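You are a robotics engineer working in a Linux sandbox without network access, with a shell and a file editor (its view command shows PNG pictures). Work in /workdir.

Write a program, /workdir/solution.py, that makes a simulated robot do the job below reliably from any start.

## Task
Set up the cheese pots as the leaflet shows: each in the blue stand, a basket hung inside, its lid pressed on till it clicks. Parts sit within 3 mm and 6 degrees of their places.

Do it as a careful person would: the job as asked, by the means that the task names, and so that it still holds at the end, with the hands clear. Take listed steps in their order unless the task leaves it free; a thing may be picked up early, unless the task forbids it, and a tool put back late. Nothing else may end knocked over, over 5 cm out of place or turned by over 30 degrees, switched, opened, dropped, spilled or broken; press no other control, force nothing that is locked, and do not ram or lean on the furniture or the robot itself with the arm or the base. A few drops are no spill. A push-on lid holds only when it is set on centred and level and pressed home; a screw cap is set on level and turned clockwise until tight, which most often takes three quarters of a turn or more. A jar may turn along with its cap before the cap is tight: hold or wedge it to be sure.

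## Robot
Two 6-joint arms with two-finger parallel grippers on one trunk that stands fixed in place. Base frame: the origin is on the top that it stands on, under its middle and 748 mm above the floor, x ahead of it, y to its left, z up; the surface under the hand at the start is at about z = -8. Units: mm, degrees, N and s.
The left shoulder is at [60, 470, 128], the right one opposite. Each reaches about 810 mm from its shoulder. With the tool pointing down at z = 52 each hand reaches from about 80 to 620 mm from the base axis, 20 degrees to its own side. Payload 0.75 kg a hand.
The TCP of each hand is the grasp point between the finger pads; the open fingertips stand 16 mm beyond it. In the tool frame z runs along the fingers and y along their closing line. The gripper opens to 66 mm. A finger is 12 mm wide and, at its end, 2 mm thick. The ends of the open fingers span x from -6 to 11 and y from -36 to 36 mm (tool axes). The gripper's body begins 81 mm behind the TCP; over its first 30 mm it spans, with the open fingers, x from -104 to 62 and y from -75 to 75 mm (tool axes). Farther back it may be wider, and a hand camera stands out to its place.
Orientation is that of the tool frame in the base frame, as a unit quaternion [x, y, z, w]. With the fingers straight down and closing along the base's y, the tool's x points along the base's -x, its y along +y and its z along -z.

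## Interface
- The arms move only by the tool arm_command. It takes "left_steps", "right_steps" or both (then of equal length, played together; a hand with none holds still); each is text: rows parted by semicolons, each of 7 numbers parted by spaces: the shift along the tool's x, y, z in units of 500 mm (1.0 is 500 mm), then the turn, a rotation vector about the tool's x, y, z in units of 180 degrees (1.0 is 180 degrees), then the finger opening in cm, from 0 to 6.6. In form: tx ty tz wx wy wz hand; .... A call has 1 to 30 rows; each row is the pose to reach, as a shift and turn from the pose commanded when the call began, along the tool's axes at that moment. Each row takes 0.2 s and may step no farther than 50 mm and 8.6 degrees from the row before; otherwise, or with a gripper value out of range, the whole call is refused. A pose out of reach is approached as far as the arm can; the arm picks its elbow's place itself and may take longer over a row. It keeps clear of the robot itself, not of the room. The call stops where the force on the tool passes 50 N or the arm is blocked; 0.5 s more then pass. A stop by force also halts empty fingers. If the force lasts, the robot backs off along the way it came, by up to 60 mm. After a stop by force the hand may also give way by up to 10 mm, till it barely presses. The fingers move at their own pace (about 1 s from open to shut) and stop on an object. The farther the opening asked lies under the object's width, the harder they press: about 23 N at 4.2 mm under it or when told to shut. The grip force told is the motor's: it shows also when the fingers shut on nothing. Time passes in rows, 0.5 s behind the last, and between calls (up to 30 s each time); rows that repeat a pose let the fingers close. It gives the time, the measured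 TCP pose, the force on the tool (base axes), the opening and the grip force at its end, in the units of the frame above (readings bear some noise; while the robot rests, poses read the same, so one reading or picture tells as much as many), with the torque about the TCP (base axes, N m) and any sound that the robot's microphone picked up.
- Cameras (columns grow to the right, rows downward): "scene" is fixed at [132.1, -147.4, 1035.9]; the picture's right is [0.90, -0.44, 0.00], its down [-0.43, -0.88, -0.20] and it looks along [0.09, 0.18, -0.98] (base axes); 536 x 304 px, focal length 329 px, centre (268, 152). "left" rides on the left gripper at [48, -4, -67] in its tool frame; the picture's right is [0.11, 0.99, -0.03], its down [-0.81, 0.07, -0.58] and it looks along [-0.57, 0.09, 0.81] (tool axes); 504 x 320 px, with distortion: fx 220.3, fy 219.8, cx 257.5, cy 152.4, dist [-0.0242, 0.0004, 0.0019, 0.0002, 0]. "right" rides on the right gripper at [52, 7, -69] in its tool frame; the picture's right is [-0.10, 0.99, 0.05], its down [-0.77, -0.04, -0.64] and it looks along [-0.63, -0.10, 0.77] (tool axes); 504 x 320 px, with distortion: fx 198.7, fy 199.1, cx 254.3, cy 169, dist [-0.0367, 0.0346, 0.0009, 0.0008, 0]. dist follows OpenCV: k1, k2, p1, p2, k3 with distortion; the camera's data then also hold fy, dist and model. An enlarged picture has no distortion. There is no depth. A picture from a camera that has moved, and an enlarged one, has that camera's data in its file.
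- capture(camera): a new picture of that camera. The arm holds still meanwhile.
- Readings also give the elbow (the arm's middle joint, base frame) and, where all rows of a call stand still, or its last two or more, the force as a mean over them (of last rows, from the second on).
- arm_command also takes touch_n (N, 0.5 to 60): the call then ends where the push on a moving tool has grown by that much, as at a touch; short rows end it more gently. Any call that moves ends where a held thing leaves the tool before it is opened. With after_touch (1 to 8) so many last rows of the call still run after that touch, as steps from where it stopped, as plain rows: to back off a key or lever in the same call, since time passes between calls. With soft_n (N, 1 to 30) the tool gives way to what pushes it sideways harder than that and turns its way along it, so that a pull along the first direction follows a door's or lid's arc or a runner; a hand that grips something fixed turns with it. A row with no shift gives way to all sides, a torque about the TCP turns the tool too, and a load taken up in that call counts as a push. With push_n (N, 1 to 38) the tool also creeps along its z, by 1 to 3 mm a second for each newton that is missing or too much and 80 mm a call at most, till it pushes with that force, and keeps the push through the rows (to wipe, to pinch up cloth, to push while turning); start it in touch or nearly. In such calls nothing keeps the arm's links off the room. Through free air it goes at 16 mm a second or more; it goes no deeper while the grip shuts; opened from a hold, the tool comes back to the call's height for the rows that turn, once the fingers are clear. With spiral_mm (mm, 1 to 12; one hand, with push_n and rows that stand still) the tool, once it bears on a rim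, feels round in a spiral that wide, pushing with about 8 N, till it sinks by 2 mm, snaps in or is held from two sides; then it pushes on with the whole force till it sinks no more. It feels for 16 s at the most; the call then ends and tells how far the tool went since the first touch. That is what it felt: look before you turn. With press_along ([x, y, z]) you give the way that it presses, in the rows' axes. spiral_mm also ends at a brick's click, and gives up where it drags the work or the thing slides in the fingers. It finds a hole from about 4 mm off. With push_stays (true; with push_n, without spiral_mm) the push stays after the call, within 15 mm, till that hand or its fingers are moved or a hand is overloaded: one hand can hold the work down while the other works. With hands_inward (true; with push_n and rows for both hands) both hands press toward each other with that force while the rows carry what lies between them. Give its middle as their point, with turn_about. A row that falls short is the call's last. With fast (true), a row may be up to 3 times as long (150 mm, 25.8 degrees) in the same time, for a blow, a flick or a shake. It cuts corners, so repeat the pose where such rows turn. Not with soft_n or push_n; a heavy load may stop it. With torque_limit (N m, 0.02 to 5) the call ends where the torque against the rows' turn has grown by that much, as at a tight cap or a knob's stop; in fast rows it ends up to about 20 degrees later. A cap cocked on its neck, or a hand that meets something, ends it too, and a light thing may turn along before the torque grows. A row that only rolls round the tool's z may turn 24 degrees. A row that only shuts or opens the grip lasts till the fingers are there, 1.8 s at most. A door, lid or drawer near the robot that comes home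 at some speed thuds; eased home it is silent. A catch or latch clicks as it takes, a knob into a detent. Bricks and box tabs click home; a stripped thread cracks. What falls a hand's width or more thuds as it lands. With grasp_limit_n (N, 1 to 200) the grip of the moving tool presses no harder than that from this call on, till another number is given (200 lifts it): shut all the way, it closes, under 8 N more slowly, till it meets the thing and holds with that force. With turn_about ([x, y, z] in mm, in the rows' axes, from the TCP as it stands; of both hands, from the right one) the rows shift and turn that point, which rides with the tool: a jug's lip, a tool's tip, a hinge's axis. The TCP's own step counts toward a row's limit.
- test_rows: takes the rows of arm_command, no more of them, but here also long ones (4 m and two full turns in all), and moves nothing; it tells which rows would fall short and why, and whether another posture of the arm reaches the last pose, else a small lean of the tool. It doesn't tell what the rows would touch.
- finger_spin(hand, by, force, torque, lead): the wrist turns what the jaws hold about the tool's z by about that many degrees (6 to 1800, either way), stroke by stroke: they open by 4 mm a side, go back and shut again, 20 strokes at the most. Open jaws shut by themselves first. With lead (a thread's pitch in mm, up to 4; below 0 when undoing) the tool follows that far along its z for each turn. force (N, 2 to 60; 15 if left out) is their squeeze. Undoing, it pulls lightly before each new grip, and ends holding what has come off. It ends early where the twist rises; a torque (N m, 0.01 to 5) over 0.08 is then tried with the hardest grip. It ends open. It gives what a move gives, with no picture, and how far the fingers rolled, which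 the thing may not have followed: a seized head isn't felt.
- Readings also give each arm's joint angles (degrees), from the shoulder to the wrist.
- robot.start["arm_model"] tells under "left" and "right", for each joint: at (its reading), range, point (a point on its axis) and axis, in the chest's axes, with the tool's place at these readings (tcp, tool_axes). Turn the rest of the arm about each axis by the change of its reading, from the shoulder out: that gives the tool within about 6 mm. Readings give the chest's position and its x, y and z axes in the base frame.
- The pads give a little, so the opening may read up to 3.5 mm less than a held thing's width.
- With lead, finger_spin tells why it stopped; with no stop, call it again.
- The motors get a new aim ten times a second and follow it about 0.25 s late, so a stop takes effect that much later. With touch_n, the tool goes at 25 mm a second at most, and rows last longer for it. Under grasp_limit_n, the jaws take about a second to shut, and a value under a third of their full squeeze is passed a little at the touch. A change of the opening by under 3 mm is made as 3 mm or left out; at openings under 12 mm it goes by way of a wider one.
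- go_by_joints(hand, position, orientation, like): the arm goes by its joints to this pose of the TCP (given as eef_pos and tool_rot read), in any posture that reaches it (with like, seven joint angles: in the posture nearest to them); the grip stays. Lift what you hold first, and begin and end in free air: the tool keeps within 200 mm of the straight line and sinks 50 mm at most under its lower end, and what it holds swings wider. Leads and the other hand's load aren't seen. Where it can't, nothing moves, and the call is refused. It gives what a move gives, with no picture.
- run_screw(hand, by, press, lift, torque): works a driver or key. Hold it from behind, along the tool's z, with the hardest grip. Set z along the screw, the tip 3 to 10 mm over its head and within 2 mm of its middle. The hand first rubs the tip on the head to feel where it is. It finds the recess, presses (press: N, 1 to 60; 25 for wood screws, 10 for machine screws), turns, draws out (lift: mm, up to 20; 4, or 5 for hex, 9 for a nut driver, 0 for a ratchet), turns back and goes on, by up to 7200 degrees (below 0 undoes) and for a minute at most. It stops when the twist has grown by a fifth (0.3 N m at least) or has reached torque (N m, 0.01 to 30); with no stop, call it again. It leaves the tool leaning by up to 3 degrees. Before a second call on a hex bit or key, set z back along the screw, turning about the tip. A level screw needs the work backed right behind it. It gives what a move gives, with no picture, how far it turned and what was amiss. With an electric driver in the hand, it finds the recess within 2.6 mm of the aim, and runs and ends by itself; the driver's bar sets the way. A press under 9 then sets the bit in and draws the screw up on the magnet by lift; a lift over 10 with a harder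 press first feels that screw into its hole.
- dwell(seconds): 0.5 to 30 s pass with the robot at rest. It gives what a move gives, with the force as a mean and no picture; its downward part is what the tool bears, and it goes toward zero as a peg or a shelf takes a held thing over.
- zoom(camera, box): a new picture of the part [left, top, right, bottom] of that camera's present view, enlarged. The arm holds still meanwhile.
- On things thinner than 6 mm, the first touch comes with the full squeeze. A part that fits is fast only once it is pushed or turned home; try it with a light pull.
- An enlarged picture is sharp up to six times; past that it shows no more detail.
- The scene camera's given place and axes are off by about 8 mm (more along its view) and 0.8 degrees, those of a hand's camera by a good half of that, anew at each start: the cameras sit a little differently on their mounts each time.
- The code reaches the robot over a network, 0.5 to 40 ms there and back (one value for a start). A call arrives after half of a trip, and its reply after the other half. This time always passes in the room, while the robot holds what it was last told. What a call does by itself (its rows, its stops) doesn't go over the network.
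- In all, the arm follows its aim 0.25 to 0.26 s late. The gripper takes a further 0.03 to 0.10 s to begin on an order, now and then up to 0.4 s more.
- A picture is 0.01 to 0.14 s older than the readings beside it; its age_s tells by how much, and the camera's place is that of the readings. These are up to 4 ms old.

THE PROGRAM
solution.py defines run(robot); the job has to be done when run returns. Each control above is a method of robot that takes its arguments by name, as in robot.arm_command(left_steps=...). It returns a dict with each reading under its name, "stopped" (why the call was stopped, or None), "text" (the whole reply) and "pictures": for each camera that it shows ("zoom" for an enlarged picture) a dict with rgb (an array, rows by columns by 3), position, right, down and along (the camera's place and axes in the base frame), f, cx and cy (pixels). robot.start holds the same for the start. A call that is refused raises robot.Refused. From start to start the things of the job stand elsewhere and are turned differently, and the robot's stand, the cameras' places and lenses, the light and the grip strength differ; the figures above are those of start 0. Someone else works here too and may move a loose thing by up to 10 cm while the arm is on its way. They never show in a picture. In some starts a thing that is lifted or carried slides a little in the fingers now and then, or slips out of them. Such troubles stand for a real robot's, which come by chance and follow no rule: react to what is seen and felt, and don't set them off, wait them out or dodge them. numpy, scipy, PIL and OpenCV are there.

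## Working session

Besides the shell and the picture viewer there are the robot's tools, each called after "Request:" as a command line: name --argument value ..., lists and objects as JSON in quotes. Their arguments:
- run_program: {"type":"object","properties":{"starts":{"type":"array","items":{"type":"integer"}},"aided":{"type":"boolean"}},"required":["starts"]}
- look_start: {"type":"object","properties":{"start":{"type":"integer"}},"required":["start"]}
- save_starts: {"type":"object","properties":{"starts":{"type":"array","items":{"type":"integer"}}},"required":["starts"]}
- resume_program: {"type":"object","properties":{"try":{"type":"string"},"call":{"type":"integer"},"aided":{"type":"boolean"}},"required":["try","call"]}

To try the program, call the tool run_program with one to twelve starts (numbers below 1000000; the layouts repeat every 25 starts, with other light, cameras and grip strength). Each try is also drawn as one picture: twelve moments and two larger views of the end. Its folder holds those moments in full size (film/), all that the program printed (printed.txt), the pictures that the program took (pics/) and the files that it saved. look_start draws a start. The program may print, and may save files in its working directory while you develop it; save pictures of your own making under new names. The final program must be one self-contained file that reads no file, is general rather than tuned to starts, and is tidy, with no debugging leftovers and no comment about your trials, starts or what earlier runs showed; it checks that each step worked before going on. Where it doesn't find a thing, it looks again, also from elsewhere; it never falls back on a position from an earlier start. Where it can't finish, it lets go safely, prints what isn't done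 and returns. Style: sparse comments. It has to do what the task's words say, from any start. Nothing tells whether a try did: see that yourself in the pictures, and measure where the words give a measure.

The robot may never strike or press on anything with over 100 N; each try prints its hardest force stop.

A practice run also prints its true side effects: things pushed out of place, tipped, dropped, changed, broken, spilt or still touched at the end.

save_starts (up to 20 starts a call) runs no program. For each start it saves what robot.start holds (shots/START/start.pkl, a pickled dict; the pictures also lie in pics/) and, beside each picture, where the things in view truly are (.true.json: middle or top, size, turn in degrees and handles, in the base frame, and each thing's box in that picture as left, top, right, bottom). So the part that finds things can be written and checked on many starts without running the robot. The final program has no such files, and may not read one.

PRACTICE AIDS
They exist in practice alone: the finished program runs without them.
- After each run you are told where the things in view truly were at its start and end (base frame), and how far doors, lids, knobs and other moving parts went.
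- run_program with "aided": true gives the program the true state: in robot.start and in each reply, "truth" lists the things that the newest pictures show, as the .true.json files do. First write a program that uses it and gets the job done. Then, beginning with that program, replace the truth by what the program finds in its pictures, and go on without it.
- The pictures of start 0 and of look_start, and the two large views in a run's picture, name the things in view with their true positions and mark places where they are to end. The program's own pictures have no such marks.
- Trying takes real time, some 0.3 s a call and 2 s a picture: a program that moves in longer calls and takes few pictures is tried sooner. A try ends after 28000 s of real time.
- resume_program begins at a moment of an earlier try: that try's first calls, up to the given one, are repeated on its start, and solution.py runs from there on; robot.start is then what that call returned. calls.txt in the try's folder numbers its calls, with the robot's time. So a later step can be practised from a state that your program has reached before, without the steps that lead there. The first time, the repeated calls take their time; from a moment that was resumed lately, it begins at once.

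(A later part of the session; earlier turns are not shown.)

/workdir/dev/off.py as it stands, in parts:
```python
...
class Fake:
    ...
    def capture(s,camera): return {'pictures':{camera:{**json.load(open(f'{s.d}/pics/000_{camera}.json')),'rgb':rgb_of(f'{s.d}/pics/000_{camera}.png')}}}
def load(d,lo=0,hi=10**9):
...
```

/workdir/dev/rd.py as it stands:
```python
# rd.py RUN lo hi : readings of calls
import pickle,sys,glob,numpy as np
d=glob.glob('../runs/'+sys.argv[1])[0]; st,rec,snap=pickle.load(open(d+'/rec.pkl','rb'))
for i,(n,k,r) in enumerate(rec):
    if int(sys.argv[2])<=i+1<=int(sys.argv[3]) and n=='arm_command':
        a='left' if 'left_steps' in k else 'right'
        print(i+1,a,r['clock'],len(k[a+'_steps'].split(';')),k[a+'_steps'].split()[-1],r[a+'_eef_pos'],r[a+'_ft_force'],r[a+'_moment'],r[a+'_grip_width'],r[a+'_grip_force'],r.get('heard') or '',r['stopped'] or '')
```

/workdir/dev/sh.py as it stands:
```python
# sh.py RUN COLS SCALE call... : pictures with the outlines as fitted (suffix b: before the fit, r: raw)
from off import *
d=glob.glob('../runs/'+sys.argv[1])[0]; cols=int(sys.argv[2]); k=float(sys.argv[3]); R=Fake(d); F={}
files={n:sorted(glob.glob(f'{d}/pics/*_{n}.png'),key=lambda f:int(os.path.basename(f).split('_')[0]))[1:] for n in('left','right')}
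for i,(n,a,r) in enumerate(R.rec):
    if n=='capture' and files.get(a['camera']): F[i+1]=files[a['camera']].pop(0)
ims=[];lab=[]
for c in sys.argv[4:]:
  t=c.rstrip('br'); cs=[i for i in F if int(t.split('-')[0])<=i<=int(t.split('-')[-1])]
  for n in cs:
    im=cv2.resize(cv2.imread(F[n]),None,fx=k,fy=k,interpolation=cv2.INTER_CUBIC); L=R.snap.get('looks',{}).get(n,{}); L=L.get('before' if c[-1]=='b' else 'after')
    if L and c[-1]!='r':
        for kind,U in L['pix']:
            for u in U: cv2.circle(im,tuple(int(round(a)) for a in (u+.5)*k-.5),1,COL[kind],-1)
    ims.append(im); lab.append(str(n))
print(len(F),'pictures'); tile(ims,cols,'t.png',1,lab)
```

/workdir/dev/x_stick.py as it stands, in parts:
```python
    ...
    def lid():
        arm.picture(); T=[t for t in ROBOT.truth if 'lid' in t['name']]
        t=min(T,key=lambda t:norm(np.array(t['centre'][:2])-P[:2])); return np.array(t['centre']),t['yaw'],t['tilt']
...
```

Request:
run_program --starts '[3,14]' --aided true

```text
start 3: the program ran to its end; ended at 500 s after 406 calls; force stops 0; side effects: the hand isn't clear of curd lid3; picture: runs/015_start3/film.png
truly, at the start (base frame, mm): blue stoneware stand middle [250.0, -34.0, 7.0], turned -94.0 degrees; brown cheese pot middle [211.0, 173.0, 24.0], turned -23.0 degrees; white draining basket middle [275.0, -196.0, 18.0], turned -82.0 degrees; brown cheese pot middle [303.0, -339.0, 24.0], turned -131.0 degrees; white draining basket middle [428.0, -30.0, 18.0], turned 40.0 degrees; brown cheese pot middle [99.0, -314.0, 24.0], turned -126.0 degrees; white draining basket middle [96.0, 270.0, 18.0], turned 151.0 degrees; brown cheese pot middle [56.0, -99.0, 24.0], turned -97.0 degrees; white draining basket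 middle [186.0, 319.0, 18.0], turned 176.0 degrees; green lid middle [426.0, 178.0, 3.0], turned -106.0 degrees; green lid middle [313.0, 288.0, 3.0], turned -134.0 degrees; green lid middle [399.0, -104.0, 3.0], turned -87.0 degrees; green lid middle [384.0, -218.0, 3.0], turned -71.0 degrees; cheese pot leaflet middle [589.0, 4.0, 128.0], turned -88.0 degrees
truly, at the end (base frame, mm): blue stoneware stand middle [250.0, -34.0, 7.0], turned -94.0 degrees; brown cheese pot middle [211.0, 173.0, 24.0], turned -23.0 degrees; white draining basket middle [275.0, -196.0, 18.0], turned -82.0 degrees; brown cheese pot middle [303.0, -339.0, 24.0], turned -131.0 degrees; white draining basket middle [428.0, -30.0, 18.0], turned 40.0 degrees; brown cheese pot middle [99.0, -314.0, 24.0], turned -126.0 degrees; white draining basket middle [96.0, 270.0, 18.0], turned 151.0 degrees; brown cheese pot middle [56.0, -99.0, 24.0], turned -97.0 degrees; white draining basket middle [186.0, 319.0, 18.0], turned 176.0 degrees; green lid middle [426.0, 178.0, 3.0], turned -106.0 degrees; green lid middle [313.0, 288.0, 3.0], turned -134.0 degrees; green lid middle [399.0, -104.0, 3.0], turned -87.0 degrees; green lid middle [390.0, -215.0, 3.0], turned -86.0 degrees; cheese pot leaflet middle [589.0, 4.0, 128.0], turned -88.0 degrees; draining rack middle [588.0, -457.0, 2.0], turned -90.0 degrees; white whey tray middle [524.0, 463.0, 3.0], turned -82.0 degrees

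start 14: the program ran to its end; ended at 710 s after 408 calls; force stops 0; side effects: none; picture: runs/015_start14/film.png
truly, at the start (base frame, mm): blue stoneware stand middle [277.0, -154.0, 13.0], turned -18.0 degrees; brown cheese pot middle [368.0, 198.0, 28.0], turned 160.0 degrees; white draining basket middle [251.0, 259.0, 23.0], turned -19.0 degrees; brown cheese pot middle [299.0, -473.0, 28.0], turned 5.0 degrees; white draining basket middle [475.0, -68.0, 23.0], turned -128.0 degrees; brown cheese pot middle [267.0, -325.0, 28.0], turned -78.0 degrees; white draining basket middle [163.0, -347.0, 23.0], turned 140.0 degrees; brown cheese pot middle [126.0, 230.0, 28.0], turned 65.0 degrees; white draining basket middle [238.0, 114.0, 23.0], turned 62.0 degrees; green lid middle [398.0, 115.0, 10.0], turned 54.0 degrees; green lid middle [358.0, 38.0, 10.0], turned 81.0 degrees; green lid middle [488.0, -204.0, 10.0], turned 177.0 degrees; green lid middle [442.0, -380.0, 10.0], turned -83.0 degrees; white whey tray middle [597.0, 408.0, 10.0], turned -88.0 degrees; draining rack middle [576.0, -532.0, 10.0], turned -134.0 degrees
truly, at the end (base frame, mm): blue stoneware stand middle [277.0, -154.0, 13.0], turned -18.0 degrees; brown cheese pot middle [368.0, 198.0, 28.0], turned 160.0 degrees; white draining basket middle [251.0, 259.0, 23.0], turned -19.0 degrees; brown cheese pot middle [299.0, -473.0, 28.0], turned 5.0 degrees; white draining basket middle [475.0, -68.0, 23.0], turned -128.0 degrees; brown cheese pot middle [267.0, -325.0, 28.0], turned -78.0 degrees; white draining basket middle [163.0, -347.0, 23.0], turned 140.0 degrees; brown cheese pot middle [126.0, 230.0, 28.0], turned 65.0 degrees; white draining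 basket middle [238.0, 114.0, 23.0], turned 62.0 degrees; green lid middle [398.0, 115.0, 10.0], turned 54.0 degrees; green lid middle [437.0, 52.0, 10.0], turned 80.0 degrees; green lid middle [488.0, -204.0, 10.0], turned 177.0 degrees; green lid middle [442.0, -380.0, 10.0], turned -83.0 degrees; cheese pot leaflet middle [630.0, -75.0, 139.0], turned -88.0 degrees; white whey tray middle [597.0, 408.0, 10.0], turned -88.0 degrees
```

```bash
cd /workdir/dev; grep CYC ../runs/015_start3/dbg.txt | cut -d' ' -f3- | awk 'NR<=45 || NR%9==0' | paste - - - | column -t -s$'\t'; grep CYC ../runs/015_start14/dbg.txt | head -3
```

```text
[51] CYC 0 0 0.00 19.00 [437.  52.  10.] 80.00 0
[54] CYC 1 1 51.00 0.00 [437.  52.  10.] 80.00 0
[57] CYC 2 2 0.00 0.00 [437.  52.  10.] 80.00 0bash: column: command not found
```

```bash
cd /workdir/dev; grep CYC ../runs/015_start3/dbg.txt | cut -d' ' -f3- | tr -s ' ' | sed 's/\.00//g; s/\. / /g' | paste - - - 
```

```text
0 0 60.50 32.30 [ 388 -219 3.] -73 0	1 1 60.80 18.20 [ 386 -218 3.] -74 0	2 2 60.80 8.40 [ 386 -218 3.] -74 0
3 0 60.10 31.60 [ 386 -218 3.] -74 0	4 1 60.10 14.90 [ 386 -218 3.] -74 0	5 2 60.50 8 [ 386 -218 3.] -74 0
6 0 60.10 31.90 [ 387 -218 3.] -74 0	7 1 60.80 18.40 [ 387 -218 3.] -73 0	8 2 61.60 4.60 [ 387 -218 3.] -73 0
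9 0 60.80 31.20 [ 391 -219 3.] -80 0	10 1 60.10 15.70 [ 390 -217 3.] -81 0	11 2 60.50 8 [ 391 -217 3.] -81 0
12 0 59.70 31.90 [ 391 -218 3.] -81 0	13 1 60.10 15.40 [ 391 -218 3.] -81 0	14 2 60.50 7.60 [ 390 -219 3.] -81 0
15 0 60.10 32 [ 390 -218 3.] -81 0	16 1 60.10 15.70 [ 391 -218 3.] -81 0	17 2 60.10 7.70 [ 391 -217 3.] -81 0
18 0 60.10 31.90 [ 391 -217 3.] -81 0	19 1 60.10 15.30 [ 391 -217 3.] -81 0	20 2 60.50 6.50 [ 390 -217 3.] -80 0
21 0 60.10 31.40 [ 390 -217 3.] -80 0	22 1 60.10 15.10 [ 390 -217 3.] -80 0	23 2 60.50 6.70 [ 390 -217 3.] -80 0
24 0 60.10 32 [ 390 -217 3.] -80 0	25 1 60.50 18.50 [ 390 -217 3.] -80 0	26 2 60.50 8.10 [ 390 -216 3.] -80 0
27 0 60.50 31.90 [ 390 -217 3.] -80 0	28 1 60.10 15.10 [ 389 -216 3.] -79 0	29 2 60.50 8.40 [ 389 -216 3.] -79 0
30 0 60.10 31.40 [ 389 -216 3.] -79 0	31 1 60.10 15.40 [ 389 -216 3.] -79 0	32 2 60.50 6.80 [ 389 -215 3.] -79 0
33 0 60.10 31.80 [ 389 -216 3.] -79 0	34 1 60.50 14.70 [ 388 -216 3.] -79 0	35 2 60.50 8.30 [ 389 -215 3.] -79 0
36 0 60.50 31.60 [ 389 -215 3.] -79 0	37 1 59.70 15.10 [ 388 -214 3.] -79 0	38 2 60.10 7.90 [ 388 -214 3.] -79 0
39 0 59.70 32.20 [ 387 -214 3.] -78 0	40 1 60.10 15.80 [ 387 -214 3.] -78 0	41 2 60.50 6.60 [ 387 -214 3.] -78 0
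42 0 60.10 31.70 [ 387 -214 3.] -78 0	43 1 60.10 15.90 [ 387 -214 3.] -78 0	44 2 60.50 8.20 [ 387 -214 3.] -78 0
45 0 60.10 31.40 [ 387 -213 3.] -78 0	46 1 60.10 15.40 [ 387 -214 3.] -78 0	47 2 60.50 6.20 [ 387 -214 3.] -79 0
48 0 60.10 31.70 [ 387 -214 3.] -79 0	49 1 60.10 15.20 [ 388 -214 3.] -79 0	50 2 60.10 7.40 [ 388 -214 3.] -80 0
51 0 60.10 32.40 [ 388 -214 3.] -80 0	52 1 60.10 15.50 [ 389 -214 3.] -80 0	53 2 60.10 7.10 [ 389 -214 3.] -80 0
54 0 60.10 32.30 [ 389 -214 3.] -81 0	55 1 60.10 15.40 [ 390 -214 3.] -81 0	56 2 60.50 6.80 [ 389 -215 3.] -82 0
57 0 60.10 31.80 [ 389 -215 3.] -82 0	58 1 60.10 15.10 [ 389 -215 3.] -82 0	59 2 60.50 6.80 [ 389 -216 3.] -82 0
60 0 59.70 31.90 [ 391 -217 4.] -81 1	61 1 60.10 15.20 [ 389 -216 3.] -83 0	62 2 60.10 8.60 [ 390 -216 3.] -83 0
63 0 60.10 32.10 [ 390 -216 3.] -83 0	64 1 60.10 15.40 [ 390 -217 3.] -84 0	65 2 60.50 7.80 [ 390 -217 3.] -84 0
66 0 60.10 31.80 [ 390 -217 3.] -84 0	67 1 60.10 15.50 [ 390 -217 3.] -84 0	68 2 60.50 6.20 [ 390 -218 3.] -84 0
69 0 60.10 31.60 [ 390 -217 3.] -85 0	70 1 60.50 14.90 [ 390 -218 3.] -85 0	71 2 60.50 8.40 [ 390 -218 3.] -85 0
72 0 60.10 31.80 [ 390 -218 3.] -85 0	73 1 60.10 15.60 [ 391 -218 3.] -86 0	74 2 60.10 8.40 [ 391 -218 3.] -86 0
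75 0 60.10 32 [ 390 -218 3.] -86 0	76 1 60.10 15.40 [ 391 -218 3.] -85 0	77 2 60.50 8.10 [ 391 -218 3.] -85 0
78 0 60.10 31.50 [ 391 -217 3.] -85 0	79 1 60.10 15.20 [ 391 -217 3.] -85 0	80 2 60.50 6.80 [ 391 -217 3.] -85 0
81 0 60.10 31.90 [ 391 -217 3.] -85 0	82 1 59.70 15.30 [ 391 -217 3.] -85 0	83 2 60.10 7.50 [ 390 -216 3.] -85 0
84 0 59.70 31.70 [ 390 -216 3.] -85 0	85 1 60.10 12.40 [ 390 -216 3.] -85 0	86 2 60.10 7.40 [ 390 -216 3.] -85 0
87 0 59.70 31.90 [ 390 -215 3.] -85 0	88 1 60.10 15.40 [ 390 -215 3.] -85 0	89 2 60.50 6.70 [ 390 -215 3.] -85 0
90 0 60.10 31.80 [ 390 -215 3.] -85 0	91 1 60.10 15.20 [ 390 -214 3.] -84 0	92 2 59.70 7.50 [ 390 -214 3.] -84 0
93 0 59.70 32.10 [ 389 -214 3.] -85 0	94 1 59.70 11.90 [ 389 -214 3.] -85 0	95 2 59.70 8.10 [ 389 -213 3.] -85 0
96 0 59.70 32.50 [ 389 -213 3.] -85 0	97 1 59.70 12.50 [ 389 -213 3.] -84 0	98 2 60.50 6.90 [ 389 -213 3.] -84 0
99 0 60.10 31.90 [ 388 -213 3.] -84 0	100 1 60.10 15.50 [ 388 -212 3.] -84 0	101 2 60.10 7.80 [ 388 -212 3.] -83 0
102 0 59.70 31.90 [ 388 -212 3.] -84 0	103 1 59.70 12.20 [ 388 -212 3.] -83 0	104 2 59.70 6.10 [ 387 -212 3.] -83 0
105 0 59.30 32.30 [ 388 -212 3.] -84 0	106 1 59.70 12.80 [ 388 -212 3.] -84 0	107 2 60.10 8 [ 388 -212 3.] -84 0
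108 0 60.10 31.90 [ 388 -212 3.] -84 0	109 1 60.10 15.10 [ 388 -213 3.] -85 0	110 2 60.50 5.80 [ 389 -212 3.] -84 0
111 0 59.70 31.90 [ 389 -213 3.] -85 0	112 1 59.70 12.40 [ 389 -213 3.] -85 0	113 2 59.70 7.60 [ 389 -213 3.] -85 0
114 0 59.70 31.40 [ 390 -213 3.] -86 0	115 1 59.70 12.50 [ 389 -215 3.] -86 0	116 2 60.10 7.60 [ 389 -215 3.] -86 0
117 0 59.70 31.30 [ 390 -215 3.] -86 0	118 1 60.10 15.10 [ 390 -215 3.] -86 0	119 2 60.50 6.60 [ 390 -215 3.] -86 0
```

```bash
cd /workdir/dev; cat > x_rel.py <<'E'
import numpy as np
def run(robot):
    s=robot.start; a='left' if s['left_grip_width']<64 else 'right'; P=np.array(s[a+'_eef_pos'])
    def show(tag,r):
        T=robot.capture(camera=a)['truth']; T=[t for t in T if 'lid' in t['name']]
        t=min(T,key=lambda t:np.linalg.norm(np.array(t['centre'][:2])-P[:2])); print(tag,r[a+'_eef_pos'],r[a+'_grip_width'],t['centre'],t['yaw'],t['tilt'])
    def cmd(tag,*rows,**k):
        r=robot.arm_command(**{a+'_steps':'; '.join('%f %f %f 0 0 %f %f'%(x/500,y/500,z/500,w/180,o/10) for x,y,z,w,o in rows)},**k); show(tag,r)
    def ramp(x,y,z,w,o,n=4): return [(x*i/n,y*i/n,z*i/n,w*i/n,o) for i in range(1,n+1)]
    show('start',s); W=s[a+'_grip_width']
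E
cat x_rel.py - > ../solution.py <<'E'
    cmd('open',*ramp(0,0,0,0,66,2))
    cmd('up',*ramp(0,0,-12,0,66))
    cmd('up',*ramp(0,0,-6,0,66))
    cmd('down',*ramp(0,0,18,0,66))
    cmd('regrip',*ramp(0,0,0,0,0,5),grasp_limit_n=5)
    cmd('open',*ramp(0,0,0,0,66,2))
    cmd('up',*ramp(0,0,-18,0,66))
    cmd('down+4',*ramp(0,0,22,0,66))
    cmd('up',*ramp(0,0,-22,0,66))
    cmd('down',*ramp(0,0,18,0,66))
    cmd('slide',*ramp(10,0,0,0,66))
    cmd('up',*ramp(0,0,-18,0,66))
E
```

```text
(no output)
```

Request:
resume_program --try "014_start14" --call 244 --aided true

```text
start 14: the program ran to its end; ended at 453 s after 25 calls; force stops 0; side effects: the hand isn't clear of curd lid2; picture: runs/016_start14/film.png
truly, at the start (base frame, mm): blue stoneware stand middle [277.0, -154.0, 13.0], turned -18.0 degrees; brown cheese pot middle [368.0, 198.0, 28.0], turned 160.0 degrees; white draining basket middle [251.0, 259.0, 23.0], turned -19.0 degrees; brown cheese pot middle [299.0, -473.0, 28.0], turned 5.0 degrees; white draining basket middle [475.0, -68.0, 23.0], turned -128.0 degrees; brown cheese pot middle [267.0, -325.0, 28.0], turned -78.0 degrees; white draining basket middle [163.0, -347.0, 23.0], turned 140.0 degrees; brown cheese pot middle [126.0, 230.0, 28.0], turned 65.0 degrees; white draining basket middle [238.0, 114.0, 23.0], turned 62.0 degrees; green lid middle [398.0, 115.0, 10.0], turned 54.0 degrees; green lid middle [358.0, 38.0, 10.0], turned 81.0 degrees; green lid middle [488.0, -204.0, 10.0], turned 177.0 degrees; green lid middle [442.0, -380.0, 10.0], turned -83.0 degrees; white whey tray middle [597.0, 408.0, 10.0], turned -88.0 degrees; draining rack middle [576.0, -532.0, 10.0], turned -134.0 degrees
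truly, at the end (base frame, mm): blue stoneware stand middle [280.0, -157.0, 13.0], turned -18.0 degrees; brown cheese pot middle [331.0, -130.0, 38.0], turned 137.0 degrees; white draining basket middle [254.0, -107.0, 52.0], turned -43.0 degrees; brown cheese pot middle [229.0, -184.0, 38.0], turned 67.0 degrees; brown cheese pot middle [307.0, -208.0, 38.0], turned -68.0 degrees; brown cheese pot middle [253.0, -106.0, 38.0], turned 68.0 degrees; green lid middle [398.0, 115.0, 10.0], turned 54.0 degrees; green lid middle [307.0, -208.0, 69.0], turned 68.0 degrees; green lid middle [229.0, -184.0, 69.0], turned -156.0 degrees; green lid middle [331.0, -130.0, 69.0], turned -44.0 degrees; white whey tray middle [597.0, 408.0, 10.0], turned -88.0 degrees; cheese pot leaflet middle [630.0, -75.0, 139.0], turned -88.0 degrees
start [228.7, -175.0, 82.0] 53.7 [229.0, -183.0, 69.0] -155.0 0
open [228.7, -175.0, 82.1] 65.6 [224.0, -180.0, 71.0] -155.0 5
up [226.8, -178.7, 82.6] 65.8 [229.0, -184.0, 69.0] -156.0 0
up [226.3, -179.8, 85.7] 65.8 [229.0, -184.0, 69.0] -156.0 0
down [228.9, -175.5, 77.7] 65.8 [229.0, -184.0, 69.0] -156.0 0
regrip [228.5, -175.8, 76.6] 54.1 [229.0, -184.0, 69.0] -156.0 0
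open [228.9, -176.0, 76.6] 66.0 [229.0, -184.0, 69.0] -156.0 0
up [226.6, -179.7, 84.6] 66.0 [229.0, -184.0, 69.0] -156.0 0
down+4 [229.3, -175.3, 73.7] 66.0 [229.0, -184.0, 69.0] -156.0 0
up [226.9, -179.3, 85.2] 66.0 [229.0, -184.0, 69.0] -156.0 0
down [229.4, -175.4, 77.7] 66.0 [229.0, -184.0, 69.0] -156.0 0
slide [224.2, -183.8, 71.8] 66.0 [229.0, -184.0, 69.0] -156.0 0
up [221.5, -188.4, 84.2] 66.0 [229.0, -184.0, 69.0] -156.0 0
```

Request:
resume_program --try "013_start3" --call 299 --aided true

```text
start 3: the program ran to its end; ended at 540 s after 25 calls; force stops 0; side effects: the hand isn't clear of curd pot0; picture: runs/017_start3/film.png
truly, at the start (base frame, mm): blue stoneware stand middle [250.0, -34.0, 7.0], turned -94.0 degrees; brown cheese pot middle [211.0, 173.0, 24.0], turned -23.0 degrees; white draining basket middle [275.0, -196.0, 18.0], turned -82.0 degrees; brown cheese pot middle [303.0, -339.0, 24.0], turned -131.0 degrees; white draining basket middle [428.0, -30.0, 18.0], turned 40.0 degrees; brown cheese pot middle [99.0, -314.0, 24.0], turned -126.0 degrees; white draining basket middle [96.0, 270.0, 18.0], turned 151.0 degrees; brown cheese pot middle [56.0, -99.0, 24.0], turned -97.0 degrees; white draining basket middle [186.0, 319.0, 18.0], turned 176.0 degrees; green lid middle [426.0, 178.0, 3.0], turned -106.0 degrees; green lid middle [313.0, 288.0, 3.0], turned -134.0 degrees; green lid middle [399.0, -104.0, 3.0], turned -87.0 degrees; green lid middle [384.0, -218.0, 3.0], turned -71.0 degrees; cheese pot leaflet middle [589.0, 4.0, 128.0], turned -88.0 degrees
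truly, at the end (base frame, mm): blue stoneware stand middle [249.0, -34.0, 7.0], turned -93.0 degrees; brown cheese pot middle [206.0, 14.0, 35.0], turned -30.0 degrees; brown cheese pot middle [297.0, 9.0, 35.0], turned -96.0 degrees; brown cheese pot middle [201.0, -78.0, 35.0], turned -128.0 degrees; brown cheese pot middle [292.0, -83.0, 35.0], turned -107.0 degrees; green lid middle [297.0, 9.0, 70.0], turned -128.0 degrees; green lid middle [206.0, 14.0, 71.0], turned -169.0 degrees; green lid middle [201.0, -78.0, 70.0], turned -64.0 degrees; green lid middle [292.0, -83.0, 70.0], turned -48.0 degrees; draining rack middle [588.0, -457.0, 2.0], turned -90.0 degrees; cheese pot leaflet middle [589.0, 4.0, 128.0], turned -88.0 degrees
start [209.5, 11.9, 85.9] 60.1 [207.0, 15.0, 71.0] -170.0 1
open [208.1, 10.5, 85.5] 65.9 [208.0, 15.0, 72.0] -171.0 3
up [207.3, 14.4, 88.6] 65.9 [207.0, 18.0, 76.0] -168.0 4
up [207.0, 15.1, 91.1] 65.9 [207.0, 18.0, 79.0] -167.0 4
down [208.0, 11.1, 84.8] 65.9 [207.0, 14.0, 74.0] -169.0 7
regrip [208.4, 11.0, 82.6] 61.2 [206.0, 13.0, 71.0] -168.0 0
open [208.1, 11.8, 82.2] 65.9 [206.0, 14.0, 71.0] -169.0 0
up [207.0, 16.1, 87.3] 65.9 [206.0, 14.0, 71.0] -169.0 0
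down+4 [208.3, 11.3, 79.1] 65.9 [206.0, 14.0, 71.0] -169.0 0
up [207.0, 16.1, 85.2] 65.9 [206.0, 14.0, 71.0] -169.0 0
down [208.1, 11.8, 80.6] 65.9 [206.0, 14.0, 71.0] -169.0 0
slide [204.7, 22.3, 71.1] 65.9 [206.0, 14.0, 71.0] -169.0 0
up [203.9, 25.8, 84.0] 65.9 [206.0, 14.0, 71.0] -169.0 0
```

```bash
cd /workdir/dev; cat x_rel.py - > ../solution.py <<'E'
    cmd('ease',*ramp(0,0,0,0,0,3),grasp_limit_n=2)
    cmd('open',*ramp(0,0,0,0,66,2))
    cmd('regrip',*ramp(0,0,0,0,0,5),grasp_limit_n=4)
    cmd('open',*ramp(0,0,0,0,66,2))
    cmd('down',*ramp(0,0,3,0,66))
    cmd('down',*ramp(0,0,3,0,66))
    cmd('up',*ramp(0,0,-50,0,66,6))
E
```

```text
(no output)
```

Request:
resume_program --try "014_start14" --call 244 --aided true

```text
start 14: the program ran to its end; ended at 447 s after 15 calls; force stops 0; side effects: the hand isn't clear of curd lid2; picture: runs/018_start14/film.png
truly, at the start (base frame, mm): blue stoneware stand middle [277.0, -154.0, 13.0], turned -18.0 degrees; brown cheese pot middle [368.0, 198.0, 28.0], turned 160.0 degrees; white draining basket middle [251.0, 259.0, 23.0], turned -19.0 degrees; brown cheese pot middle [299.0, -473.0, 28.0], turned 5.0 degrees; white draining basket middle [475.0, -68.0, 23.0], turned -128.0 degrees; brown cheese pot middle [267.0, -325.0, 28.0], turned -78.0 degrees; white draining basket middle [163.0, -347.0, 23.0], turned 140.0 degrees; brown cheese pot middle [126.0, 230.0, 28.0], turned 65.0 degrees; white draining basket middle [238.0, 114.0, 23.0], turned 62.0 degrees; green lid middle [398.0, 115.0, 10.0], turned 54.0 degrees; green lid middle [358.0, 38.0, 10.0], turned 81.0 degrees; green lid middle [488.0, -204.0, 10.0], turned 177.0 degrees; green lid middle [442.0, -380.0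, 10.0], turned -83.0 degrees; white whey tray middle [597.0, 408.0, 10.0], turned -88.0 degrees; draining rack middle [576.0, -532.0, 10.0], turned -134.0 degrees
truly, at the end (base frame, mm): blue stoneware stand middle [280.0, -157.0, 13.0], turned -18.0 degrees; brown cheese pot middle [331.0, -130.0, 38.0], turned 137.0 degrees; white draining basket middle [254.0, -107.0, 52.0], turned -43.0 degrees; brown cheese pot middle [229.0, -183.0, 38.0], turned 67.0 degrees; brown cheese pot middle [307.0, -208.0, 38.0], turned -68.0 degrees; brown cheese pot middle [253.0, -106.0, 38.0], turned 68.0 degrees; green lid middle [398.0, 115.0, 10.0], turned 54.0 degrees; green lid middle [307.0, -208.0, 69.0], turned 68.0 degrees; green lid middle [229.0, -183.0, 69.0], turned -155.0 degrees; green lid middle [331.0, -130.0, 69.0], turned -44.0 degrees; white whey tray middle [597.0, 408.0, 10.0], turned -88.0 degrees; cheese pot leaflet middle [630.0, -75.0, 139.0], turned -88.0 degrees
start [228.7, -175.0, 82.0] 53.7 [229.0, -183.0, 69.0] -155.0 0
ease [228.7, -174.9, 81.5] 54.1 [229.0, -183.0, 69.0] -155.0 0
open [228.7, -174.9, 81.5] 66.0 [229.0, -183.0, 69.0] -155.0 0
regrip [228.6, -174.9, 81.5] 54.1 [229.0, -183.0, 69.0] -155.0 0
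open [228.6, -174.9, 81.5] 66.0 [229.0, -183.0, 69.0] -155.0 0
down [228.7, -174.4, 74.4] 66.0 [229.0, -183.0, 69.0] -155.0 0
down [228.4, -175.0, 71.8] 66.0 [229.0, -183.0, 69.0] -155.0 0
up [226.0, -179.3, 110.9] 66.0 [229.0, -183.0, 69.0] -155.0 0
```

Request:
resume_program --try "013_start3" --call 299 --aided true

```text
start 3: the program ran to its end; ended at 534 s after 15 calls; force stops 0; side effects: the hand isn't clear of curd lid1; picture: runs/019_start3/film.png
truly, at the start (base frame, mm): blue stoneware stand middle [250.0, -34.0, 7.0], turned -94.0 degrees; brown cheese pot middle [211.0, 173.0, 24.0], turned -23.0 degrees; white draining basket middle [275.0, -196.0, 18.0], turned -82.0 degrees; brown cheese pot middle [303.0, -339.0, 24.0], turned -131.0 degrees; white draining basket middle [428.0, -30.0, 18.0], turned 40.0 degrees; brown cheese pot middle [99.0, -314.0, 24.0], turned -126.0 degrees; white draining basket middle [96.0, 270.0, 18.0], turned 151.0 degrees; brown cheese pot middle [56.0, -99.0, 24.0], turned -97.0 degrees; white draining basket middle [186.0, 319.0, 18.0], turned 176.0 degrees; green lid middle [426.0, 178.0, 3.0], turned -106.0 degrees; green lid middle [313.0, 288.0, 3.0], turned -134.0 degrees; green lid middle [399.0, -104.0, 3.0], turned -87.0 degrees; green lid middle [384.0, -218.0, 3.0], turned -71.0 degrees; cheese pot leaflet middle [589.0, 4.0, 128.0], turned -88.0 degrees
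truly, at the end (base frame, mm): blue stoneware stand middle [249.0, -34.0, 7.0], turned -93.0 degrees; brown cheese pot middle [206.0, 14.0, 35.0], turned -31.0 degrees; brown cheese pot middle [297.0, 9.0, 35.0], turned -96.0 degrees; brown cheese pot middle [201.0, -78.0, 35.0], turned -128.0 degrees; brown cheese pot middle [292.0, -83.0, 35.0], turned -107.0 degrees; green lid middle [297.0, 9.0, 70.0], turned -128.0 degrees; green lid middle [206.0, 14.0, 71.0], turned -170.0 degrees; green lid middle [201.0, -78.0, 70.0], turned -64.0 degrees; green lid middle [292.0, -83.0, 70.0], turned -48.0 degrees; draining rack middle [588.0, -457.0, 2.0], turned -90.0 degrees; cheese pot leaflet middle [589.0, 4.0, 128.0], turned -88.0 degrees
start [209.5, 11.9, 85.9] 60.1 [207.0, 15.0, 71.0] -170.0 1
ease [209.6, 11.6, 85.9] 60.8 [207.0, 15.0, 71.0] -170.0 0
open [208.2, 11.4, 82.4] 65.9 [207.0, 14.0, 71.0] -170.0 0
regrip [208.4, 11.5, 82.1] 60.8 [206.0, 14.0, 71.0] -170.0 0
open [208.1, 12.1, 81.9] 65.9 [206.0, 14.0, 71.0] -170.0 0
down [208.4, 12.0, 79.7] 65.9 [206.0, 14.0, 71.0] -170.0 0
down [208.3, 11.4, 77.5] 65.9 [206.0, 14.0, 71.0] -170.0 0
up [207.4, 15.7, 109.9] 65.9 [206.0, 14.0, 71.0] -170.0 0
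```

```bash
cd /workdir/dev
python3 sh.py 014_start8 3 1 60-75; cp t.png u.png; python3 sh.py 013_start5 3 1 45-99; python3 - <<'E'
import cv2,numpy as np
a,b=cv2.imread('/workdir/dev/u.png'),cv2.imread('/workdir/dev/t.png'); print(a.shape,b.shape)
cv2.imwrite('/workdir/dev/t.png',np.vstack([a,b[-320:]]))
E
tail -3 ../runs/014_start8/dbg.txt | cut -c1-900; python3 rd.py 014_start8 62 70
```

```text
31 pictures
26 pictures
(640, 1512, 3) (640, 1512, 3)
[68]   look r 1.005 1.4 [ 0.   0.  -0.5  0.  -0.   0.1] s95/5 l100/7 b81/6 l100/10 p_75/5 p45/4
[71]   look r 1.005 1.5 [ 0.1  0.2 -0.3 -0.   0.   0.2] s99/7 l100/8 l74/7 b85/9 l98/10 p_89/5 p66/10 b78/4
[71] TRUTH [{'name': 'brown cheese pot', 'centre': [376.0, 40.0, 28.0], 'size': [59.0, 59.0, 63.0], 'yaw': 70.0, 'tilt': 0, 'foot_top_z': [-3.0, 60.0]}, {'name': 'brown cheese pot', 'centre': [176.0, -9.0, 39.0], 'size': [59.0, 59.0, 63.0], 'yaw': 52.0, 'tilt': 0, 'foot_top_z': [7.0, 70.0]}, {'name': 'brown cheese pot', 'centre': [222.0, -158.0, 26.0], 'size': [59.0, 59.0, 63.0], 'yaw': 174.0, 'tilt': 91, 'foot_top_z': [-16.0, 68.0]}, {'name': 'brown cheese pot', 'centre': [109.0, 283.0, 28.0], 'size': [59.0, 59.0, 63.0], 'yaw': -47.0, 'tilt': 0, 'foot_top_z': [-3.0, 60.0]}, {'name': 'cheese pot leaflet', 'centre': [534.0, 22.0, 133.0], 'size': [430.0, 197.0, 272.0], 'yaw': -90.0, 'tilt': 0, 'foot_top_z': [-3.0, 269.0]}]
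63 right 122.6 10 6.600000 [144.4, -176.0, 50.3] [0.1, 1.4, 2.0] [-0.06, 0.01, 0.05] 66.0 0.0  
64 right 123.7 2 5.427770 [144.3, -176.3, 49.8] [0.1, 1.5, 6.1] [-0.31, -0.04, 0.02] 57.8 18.9  
65 right 125.5 6 5.427770 [143.8, -178.6, 77.5] [-0.3, 0.2, -5.1] [0.03, -0.04, 0.05] 57.8 19.2  
67 right 129.1 12 5.427770 [262.0, -18.9, 102.1] [-1.1, 0.1, 0.1] [-0.01, -0.05, 0.07] 54.1 0.1  stopped in row 11 (right hand): the held thing left the tool; the commanded pose is now the measured one
69 right 130.7 2 6.600000 [262.3, -18.6, 102.1] [0.8, 3.1, 0.6] [-0.02, 0.01, -0.03] 66.0 0.0  
70 right 133.2 10 6.600000 [239.2, -75.3, 184.2] [2.9, 5.5, 2.4] [-0.01, 0.04, 0.06] 66.0 0.1  
```

View /workdir/dev/t.png

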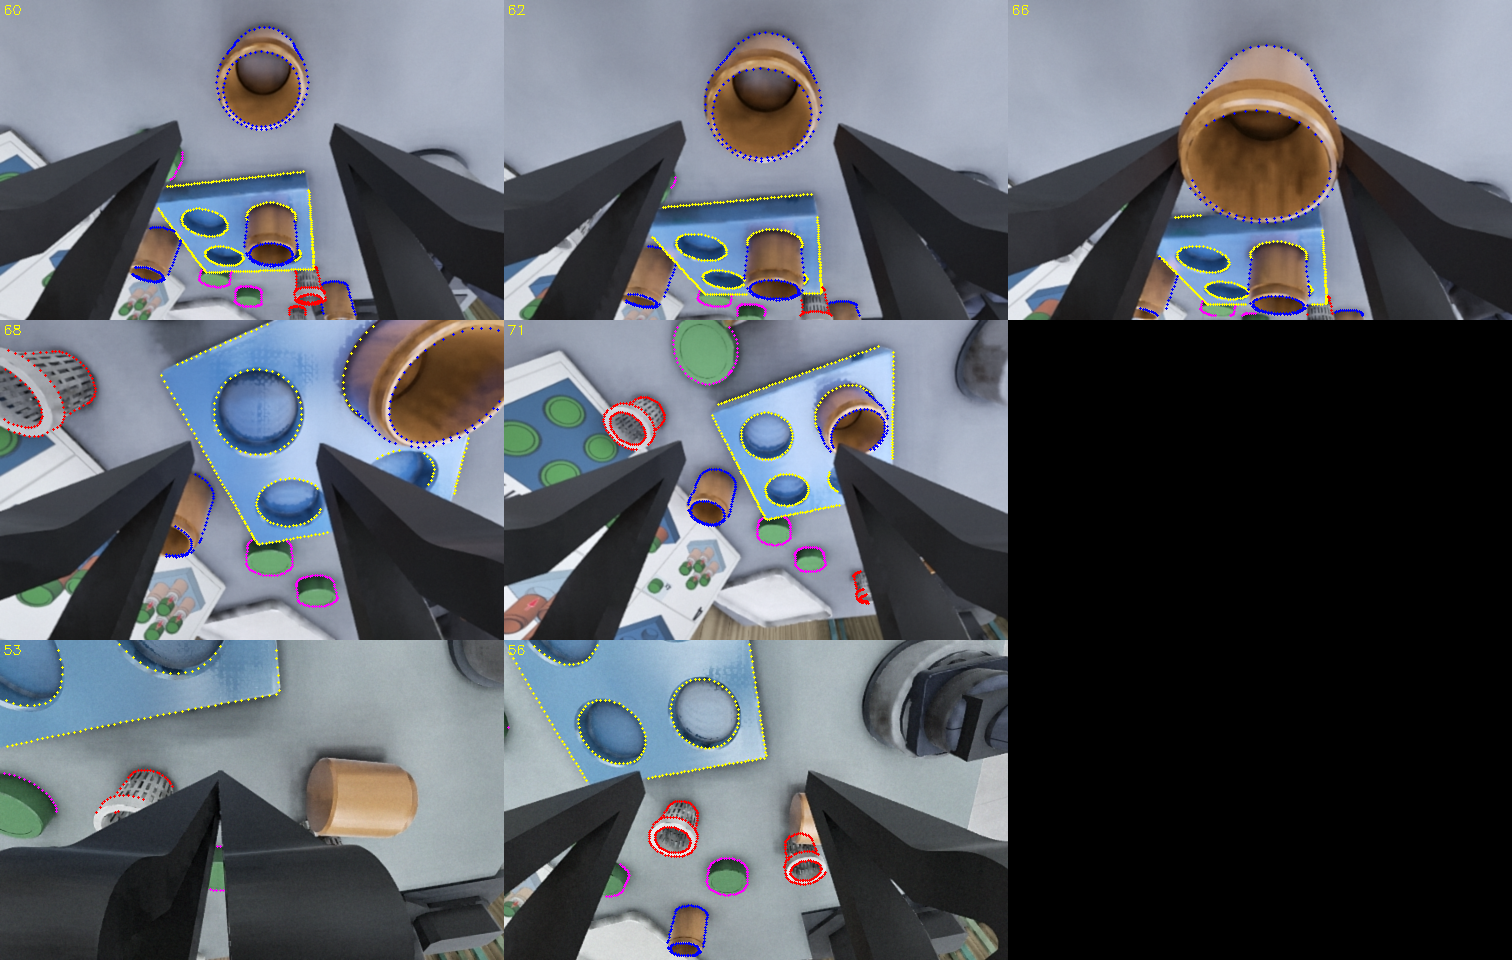

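```bash
cd /workdir/dev; python3 - <<'E'
import json,glob,numpy as np
for s in range(25):
    T={}
    for f in glob.glob(f'../shots/{s}/pics/*.true.json')+glob.glob(f'../shots/{s}/*.true.json'):
        J=json.load(open(f)); J=J if isinstance(J,list) else J.get('things',[])
        for t in J: T[(t['name'],tuple(t['centre']))]=t
    L=[t for t in T.values() if 'leaflet' in t['name']]; P=[t for t in T.values() if t['name'].split()[-1] in('pot','lid','basket')]; S=[t for t in T.values() if 'stand' in t['name']]
    O=[(t['name'][-4:],[int(v) for v in t['centre'][:2]],[int(v) for v in t['size']],int(t['yaw'])) for t in T.values() if t['name'].split()[-1] in('tray','rack')]
    if L: print(s,[int(v) for v in L[0]['centre'][:2]+L[0]['size']],int(L[0]['yaw']),'maxx',max(t['centre'][0] for t in P),'stand',S and S[0]['centre'][:2],O)
E
grep -h " held" ../runs/01[34]_*/dbg.txt | tr -d '[]' | awk '{a=($3<0?-$3:$3); c=($5<0?-$5:$5); e=($7<0?-$7:$7); if(a>2||c>2||e>2.5||$9<0.7) print}' | head -20; grep -h placed ../runs/01[34]_*/dbg.txt | tr -d '[]' | awk '{k=$3; n[k]++; z[k]+=$6; if($6>m[k])m[k]=$6; t=sqrt($7*$7+$8*$8); if(t>tt[k])tt[k]=t; r=sqrt($4*$4+$5*$5); if(r>rr[k])rr[k]=r} END{for(k in n) print k,n[k],z[k]/n[k],m[k],tt[k],rr[k]}'
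```

```text
0 [658, 41, 450, 206, 284] -86 maxx 486.0 stand [300.0, 3.0] []
1 [656, 3, 389, 179, 246] -89 maxx 504.0 stand [293.0, -32.0] []
2 [623, -92, 404, 185, 255] -96 maxx 533.0 stand [230.0, -80.0] [('tray', [628, 369], [312, 256, 24], -93)]
3 [589, 4, 431, 198, 272] -88 maxx 428.0 stand [250.0, -34.0] []
4 [624, -136, 446, 204, 282] -91 maxx 457.0 stand [252.0, -143.0] [('rack', [557, -633], [305, 244, 20], -91)]
5 [636, -14, 391, 179, 247] -83 maxx 474.0 stand [253.0, -88.0] [('rack', [637, -513], [321, 257, 20], -90)]
6 [647, -37, 449, 206, 284] -94 maxx 533.0 stand [298.0, -46.0] []
7 [647, -4, 390, 179, 247] -77 maxx 536.0 stand [272.0, 66.0] [('tray', [580, 527], [281, 238, 23], -84)]
8 [534, 22, 430, 197, 272] -90 maxx 393.0 stand [223.0, 33.0] [('rack', [487, -468], [293, 234, 23], -84)]
11 [603, -67, 428, 196, 271] -90 maxx 432.0 stand [275.0, -74.0] []
12 [638, 68, 401, 184, 253] -87 maxx 506.0 stand [325.0, -8.0] []
13 [587, -5, 430, 197, 272] -86 maxx 416.0 stand [221.0, 4.0] []
15 [664, -33, 390, 179, 247] -91 maxx 501.0 stand [330.0, -29.0] [('rack', [625, -488], [277, 222, 20], -98)]
16 [588, -83, 391, 179, 247] -94 maxx 400.0 stand [210.0, -67.0] [('rack', [522, -516], [306, 245, 22], -100)]
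17 [636, 3, 391, 180, 247] -94 maxx 467.0 stand [181.0, -9.0] []
18 [618, 278, 397, 182, 251] -84 maxx 503.0 stand [251.0, 104.0] [('rack', [621, -320], [284, 227, 23], -97)]
19 [645, -83, 411, 188, 259] -89 maxx 549.0 stand [335.0, -62.0] []
20 [448, -129, 444, 204, 281] -94 maxx 275.0 stand [100.0, -171.0] [('rack', [362, -581], [282, 225, 21], -125), ('tray', [474, 336], [302, 244, 24], -95)]
21 [573, -88, 425, 195, 268] -86 maxx 432.0 stand [241.0, 11.0] [('rack', [562, -508], [317, 254, 21], -90)]
22 [639, -192, 429, 197, 271] -94 maxx 630.0 stand [264.0, -138.0] [('tray', [664, 333], [316, 225, 22], -94)]
23 [672, -6, 409, 188, 258] -85 maxx 510.0 stand [342.0, -117.0] []
24 [625, -101, 448, 206, 283] -88 maxx 462.0 stand [360.0, -14.0] []
144 held -0.2   0.05 -0.42  0.   -0.4   0.   0.69 49.50
87 held 0. 0. 0. 0. 0. 0. 0.47 58.50
89 held  -0.91  -0.09 -10.45   0.02  -0.85   0.   0.92 58.50
52 REPLY {'stopped': 'stopped in row 7 (right hand): the held thing left the tool; the commanded pose is now the measured one', 'stopped in row 7 (right hand)': 'the held thing left the tool; the commanded pose is now the measured one'}
52 SETBACK stopped in row 7 (right hand): the held thing left the tool; the commanded pose is now the measured one
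88 held 0. 0. 0. 0. 0. 0. 0.02 50.00
90 held 0. 0. 0. 0. 0. 0. 0.16 50.00
48 REPLY {'stopped': 'stopped in row 6 (right hand): the held thing left the tool; the commanded pose is now the measured one', 'stopped in row 6 (right hand)': 'the held thing left the tool; the commanded pose is now the measured one'}
48 SETBACK stopped in row 6 (right hand): the held thing left the tool; the commanded pose is now the measured one
134 held -0.98 -0.3  -3.93  0.27  2.21  0.   0.91 47.00
260 held  0.78 -0.21 -2.87 -0.04 -0.72  0.   1.00 57.10
262 held  0.79 -0.22 -2.67 -0.19 -0.65  0.   0.89 57.10
67 REPLY {'stopped': 'stopped in row 11 (right hand): the held thing left the tool; the commanded pose is now the measured one', 'stopped in row 11 (right hand)': 'the held thing left the tool; the commanded pose is now the measured one'}
67 SETBACK stopped in row 11 (right hand): the held thing left the tool; the commanded pose is now the measured one
basket 40 0.7695 1.51 2.0837 1.35248
lid 40 1.5035 2.83 1.13159 1.21491
pot 41 1.04707 2.22 1.46997 0.967988
```

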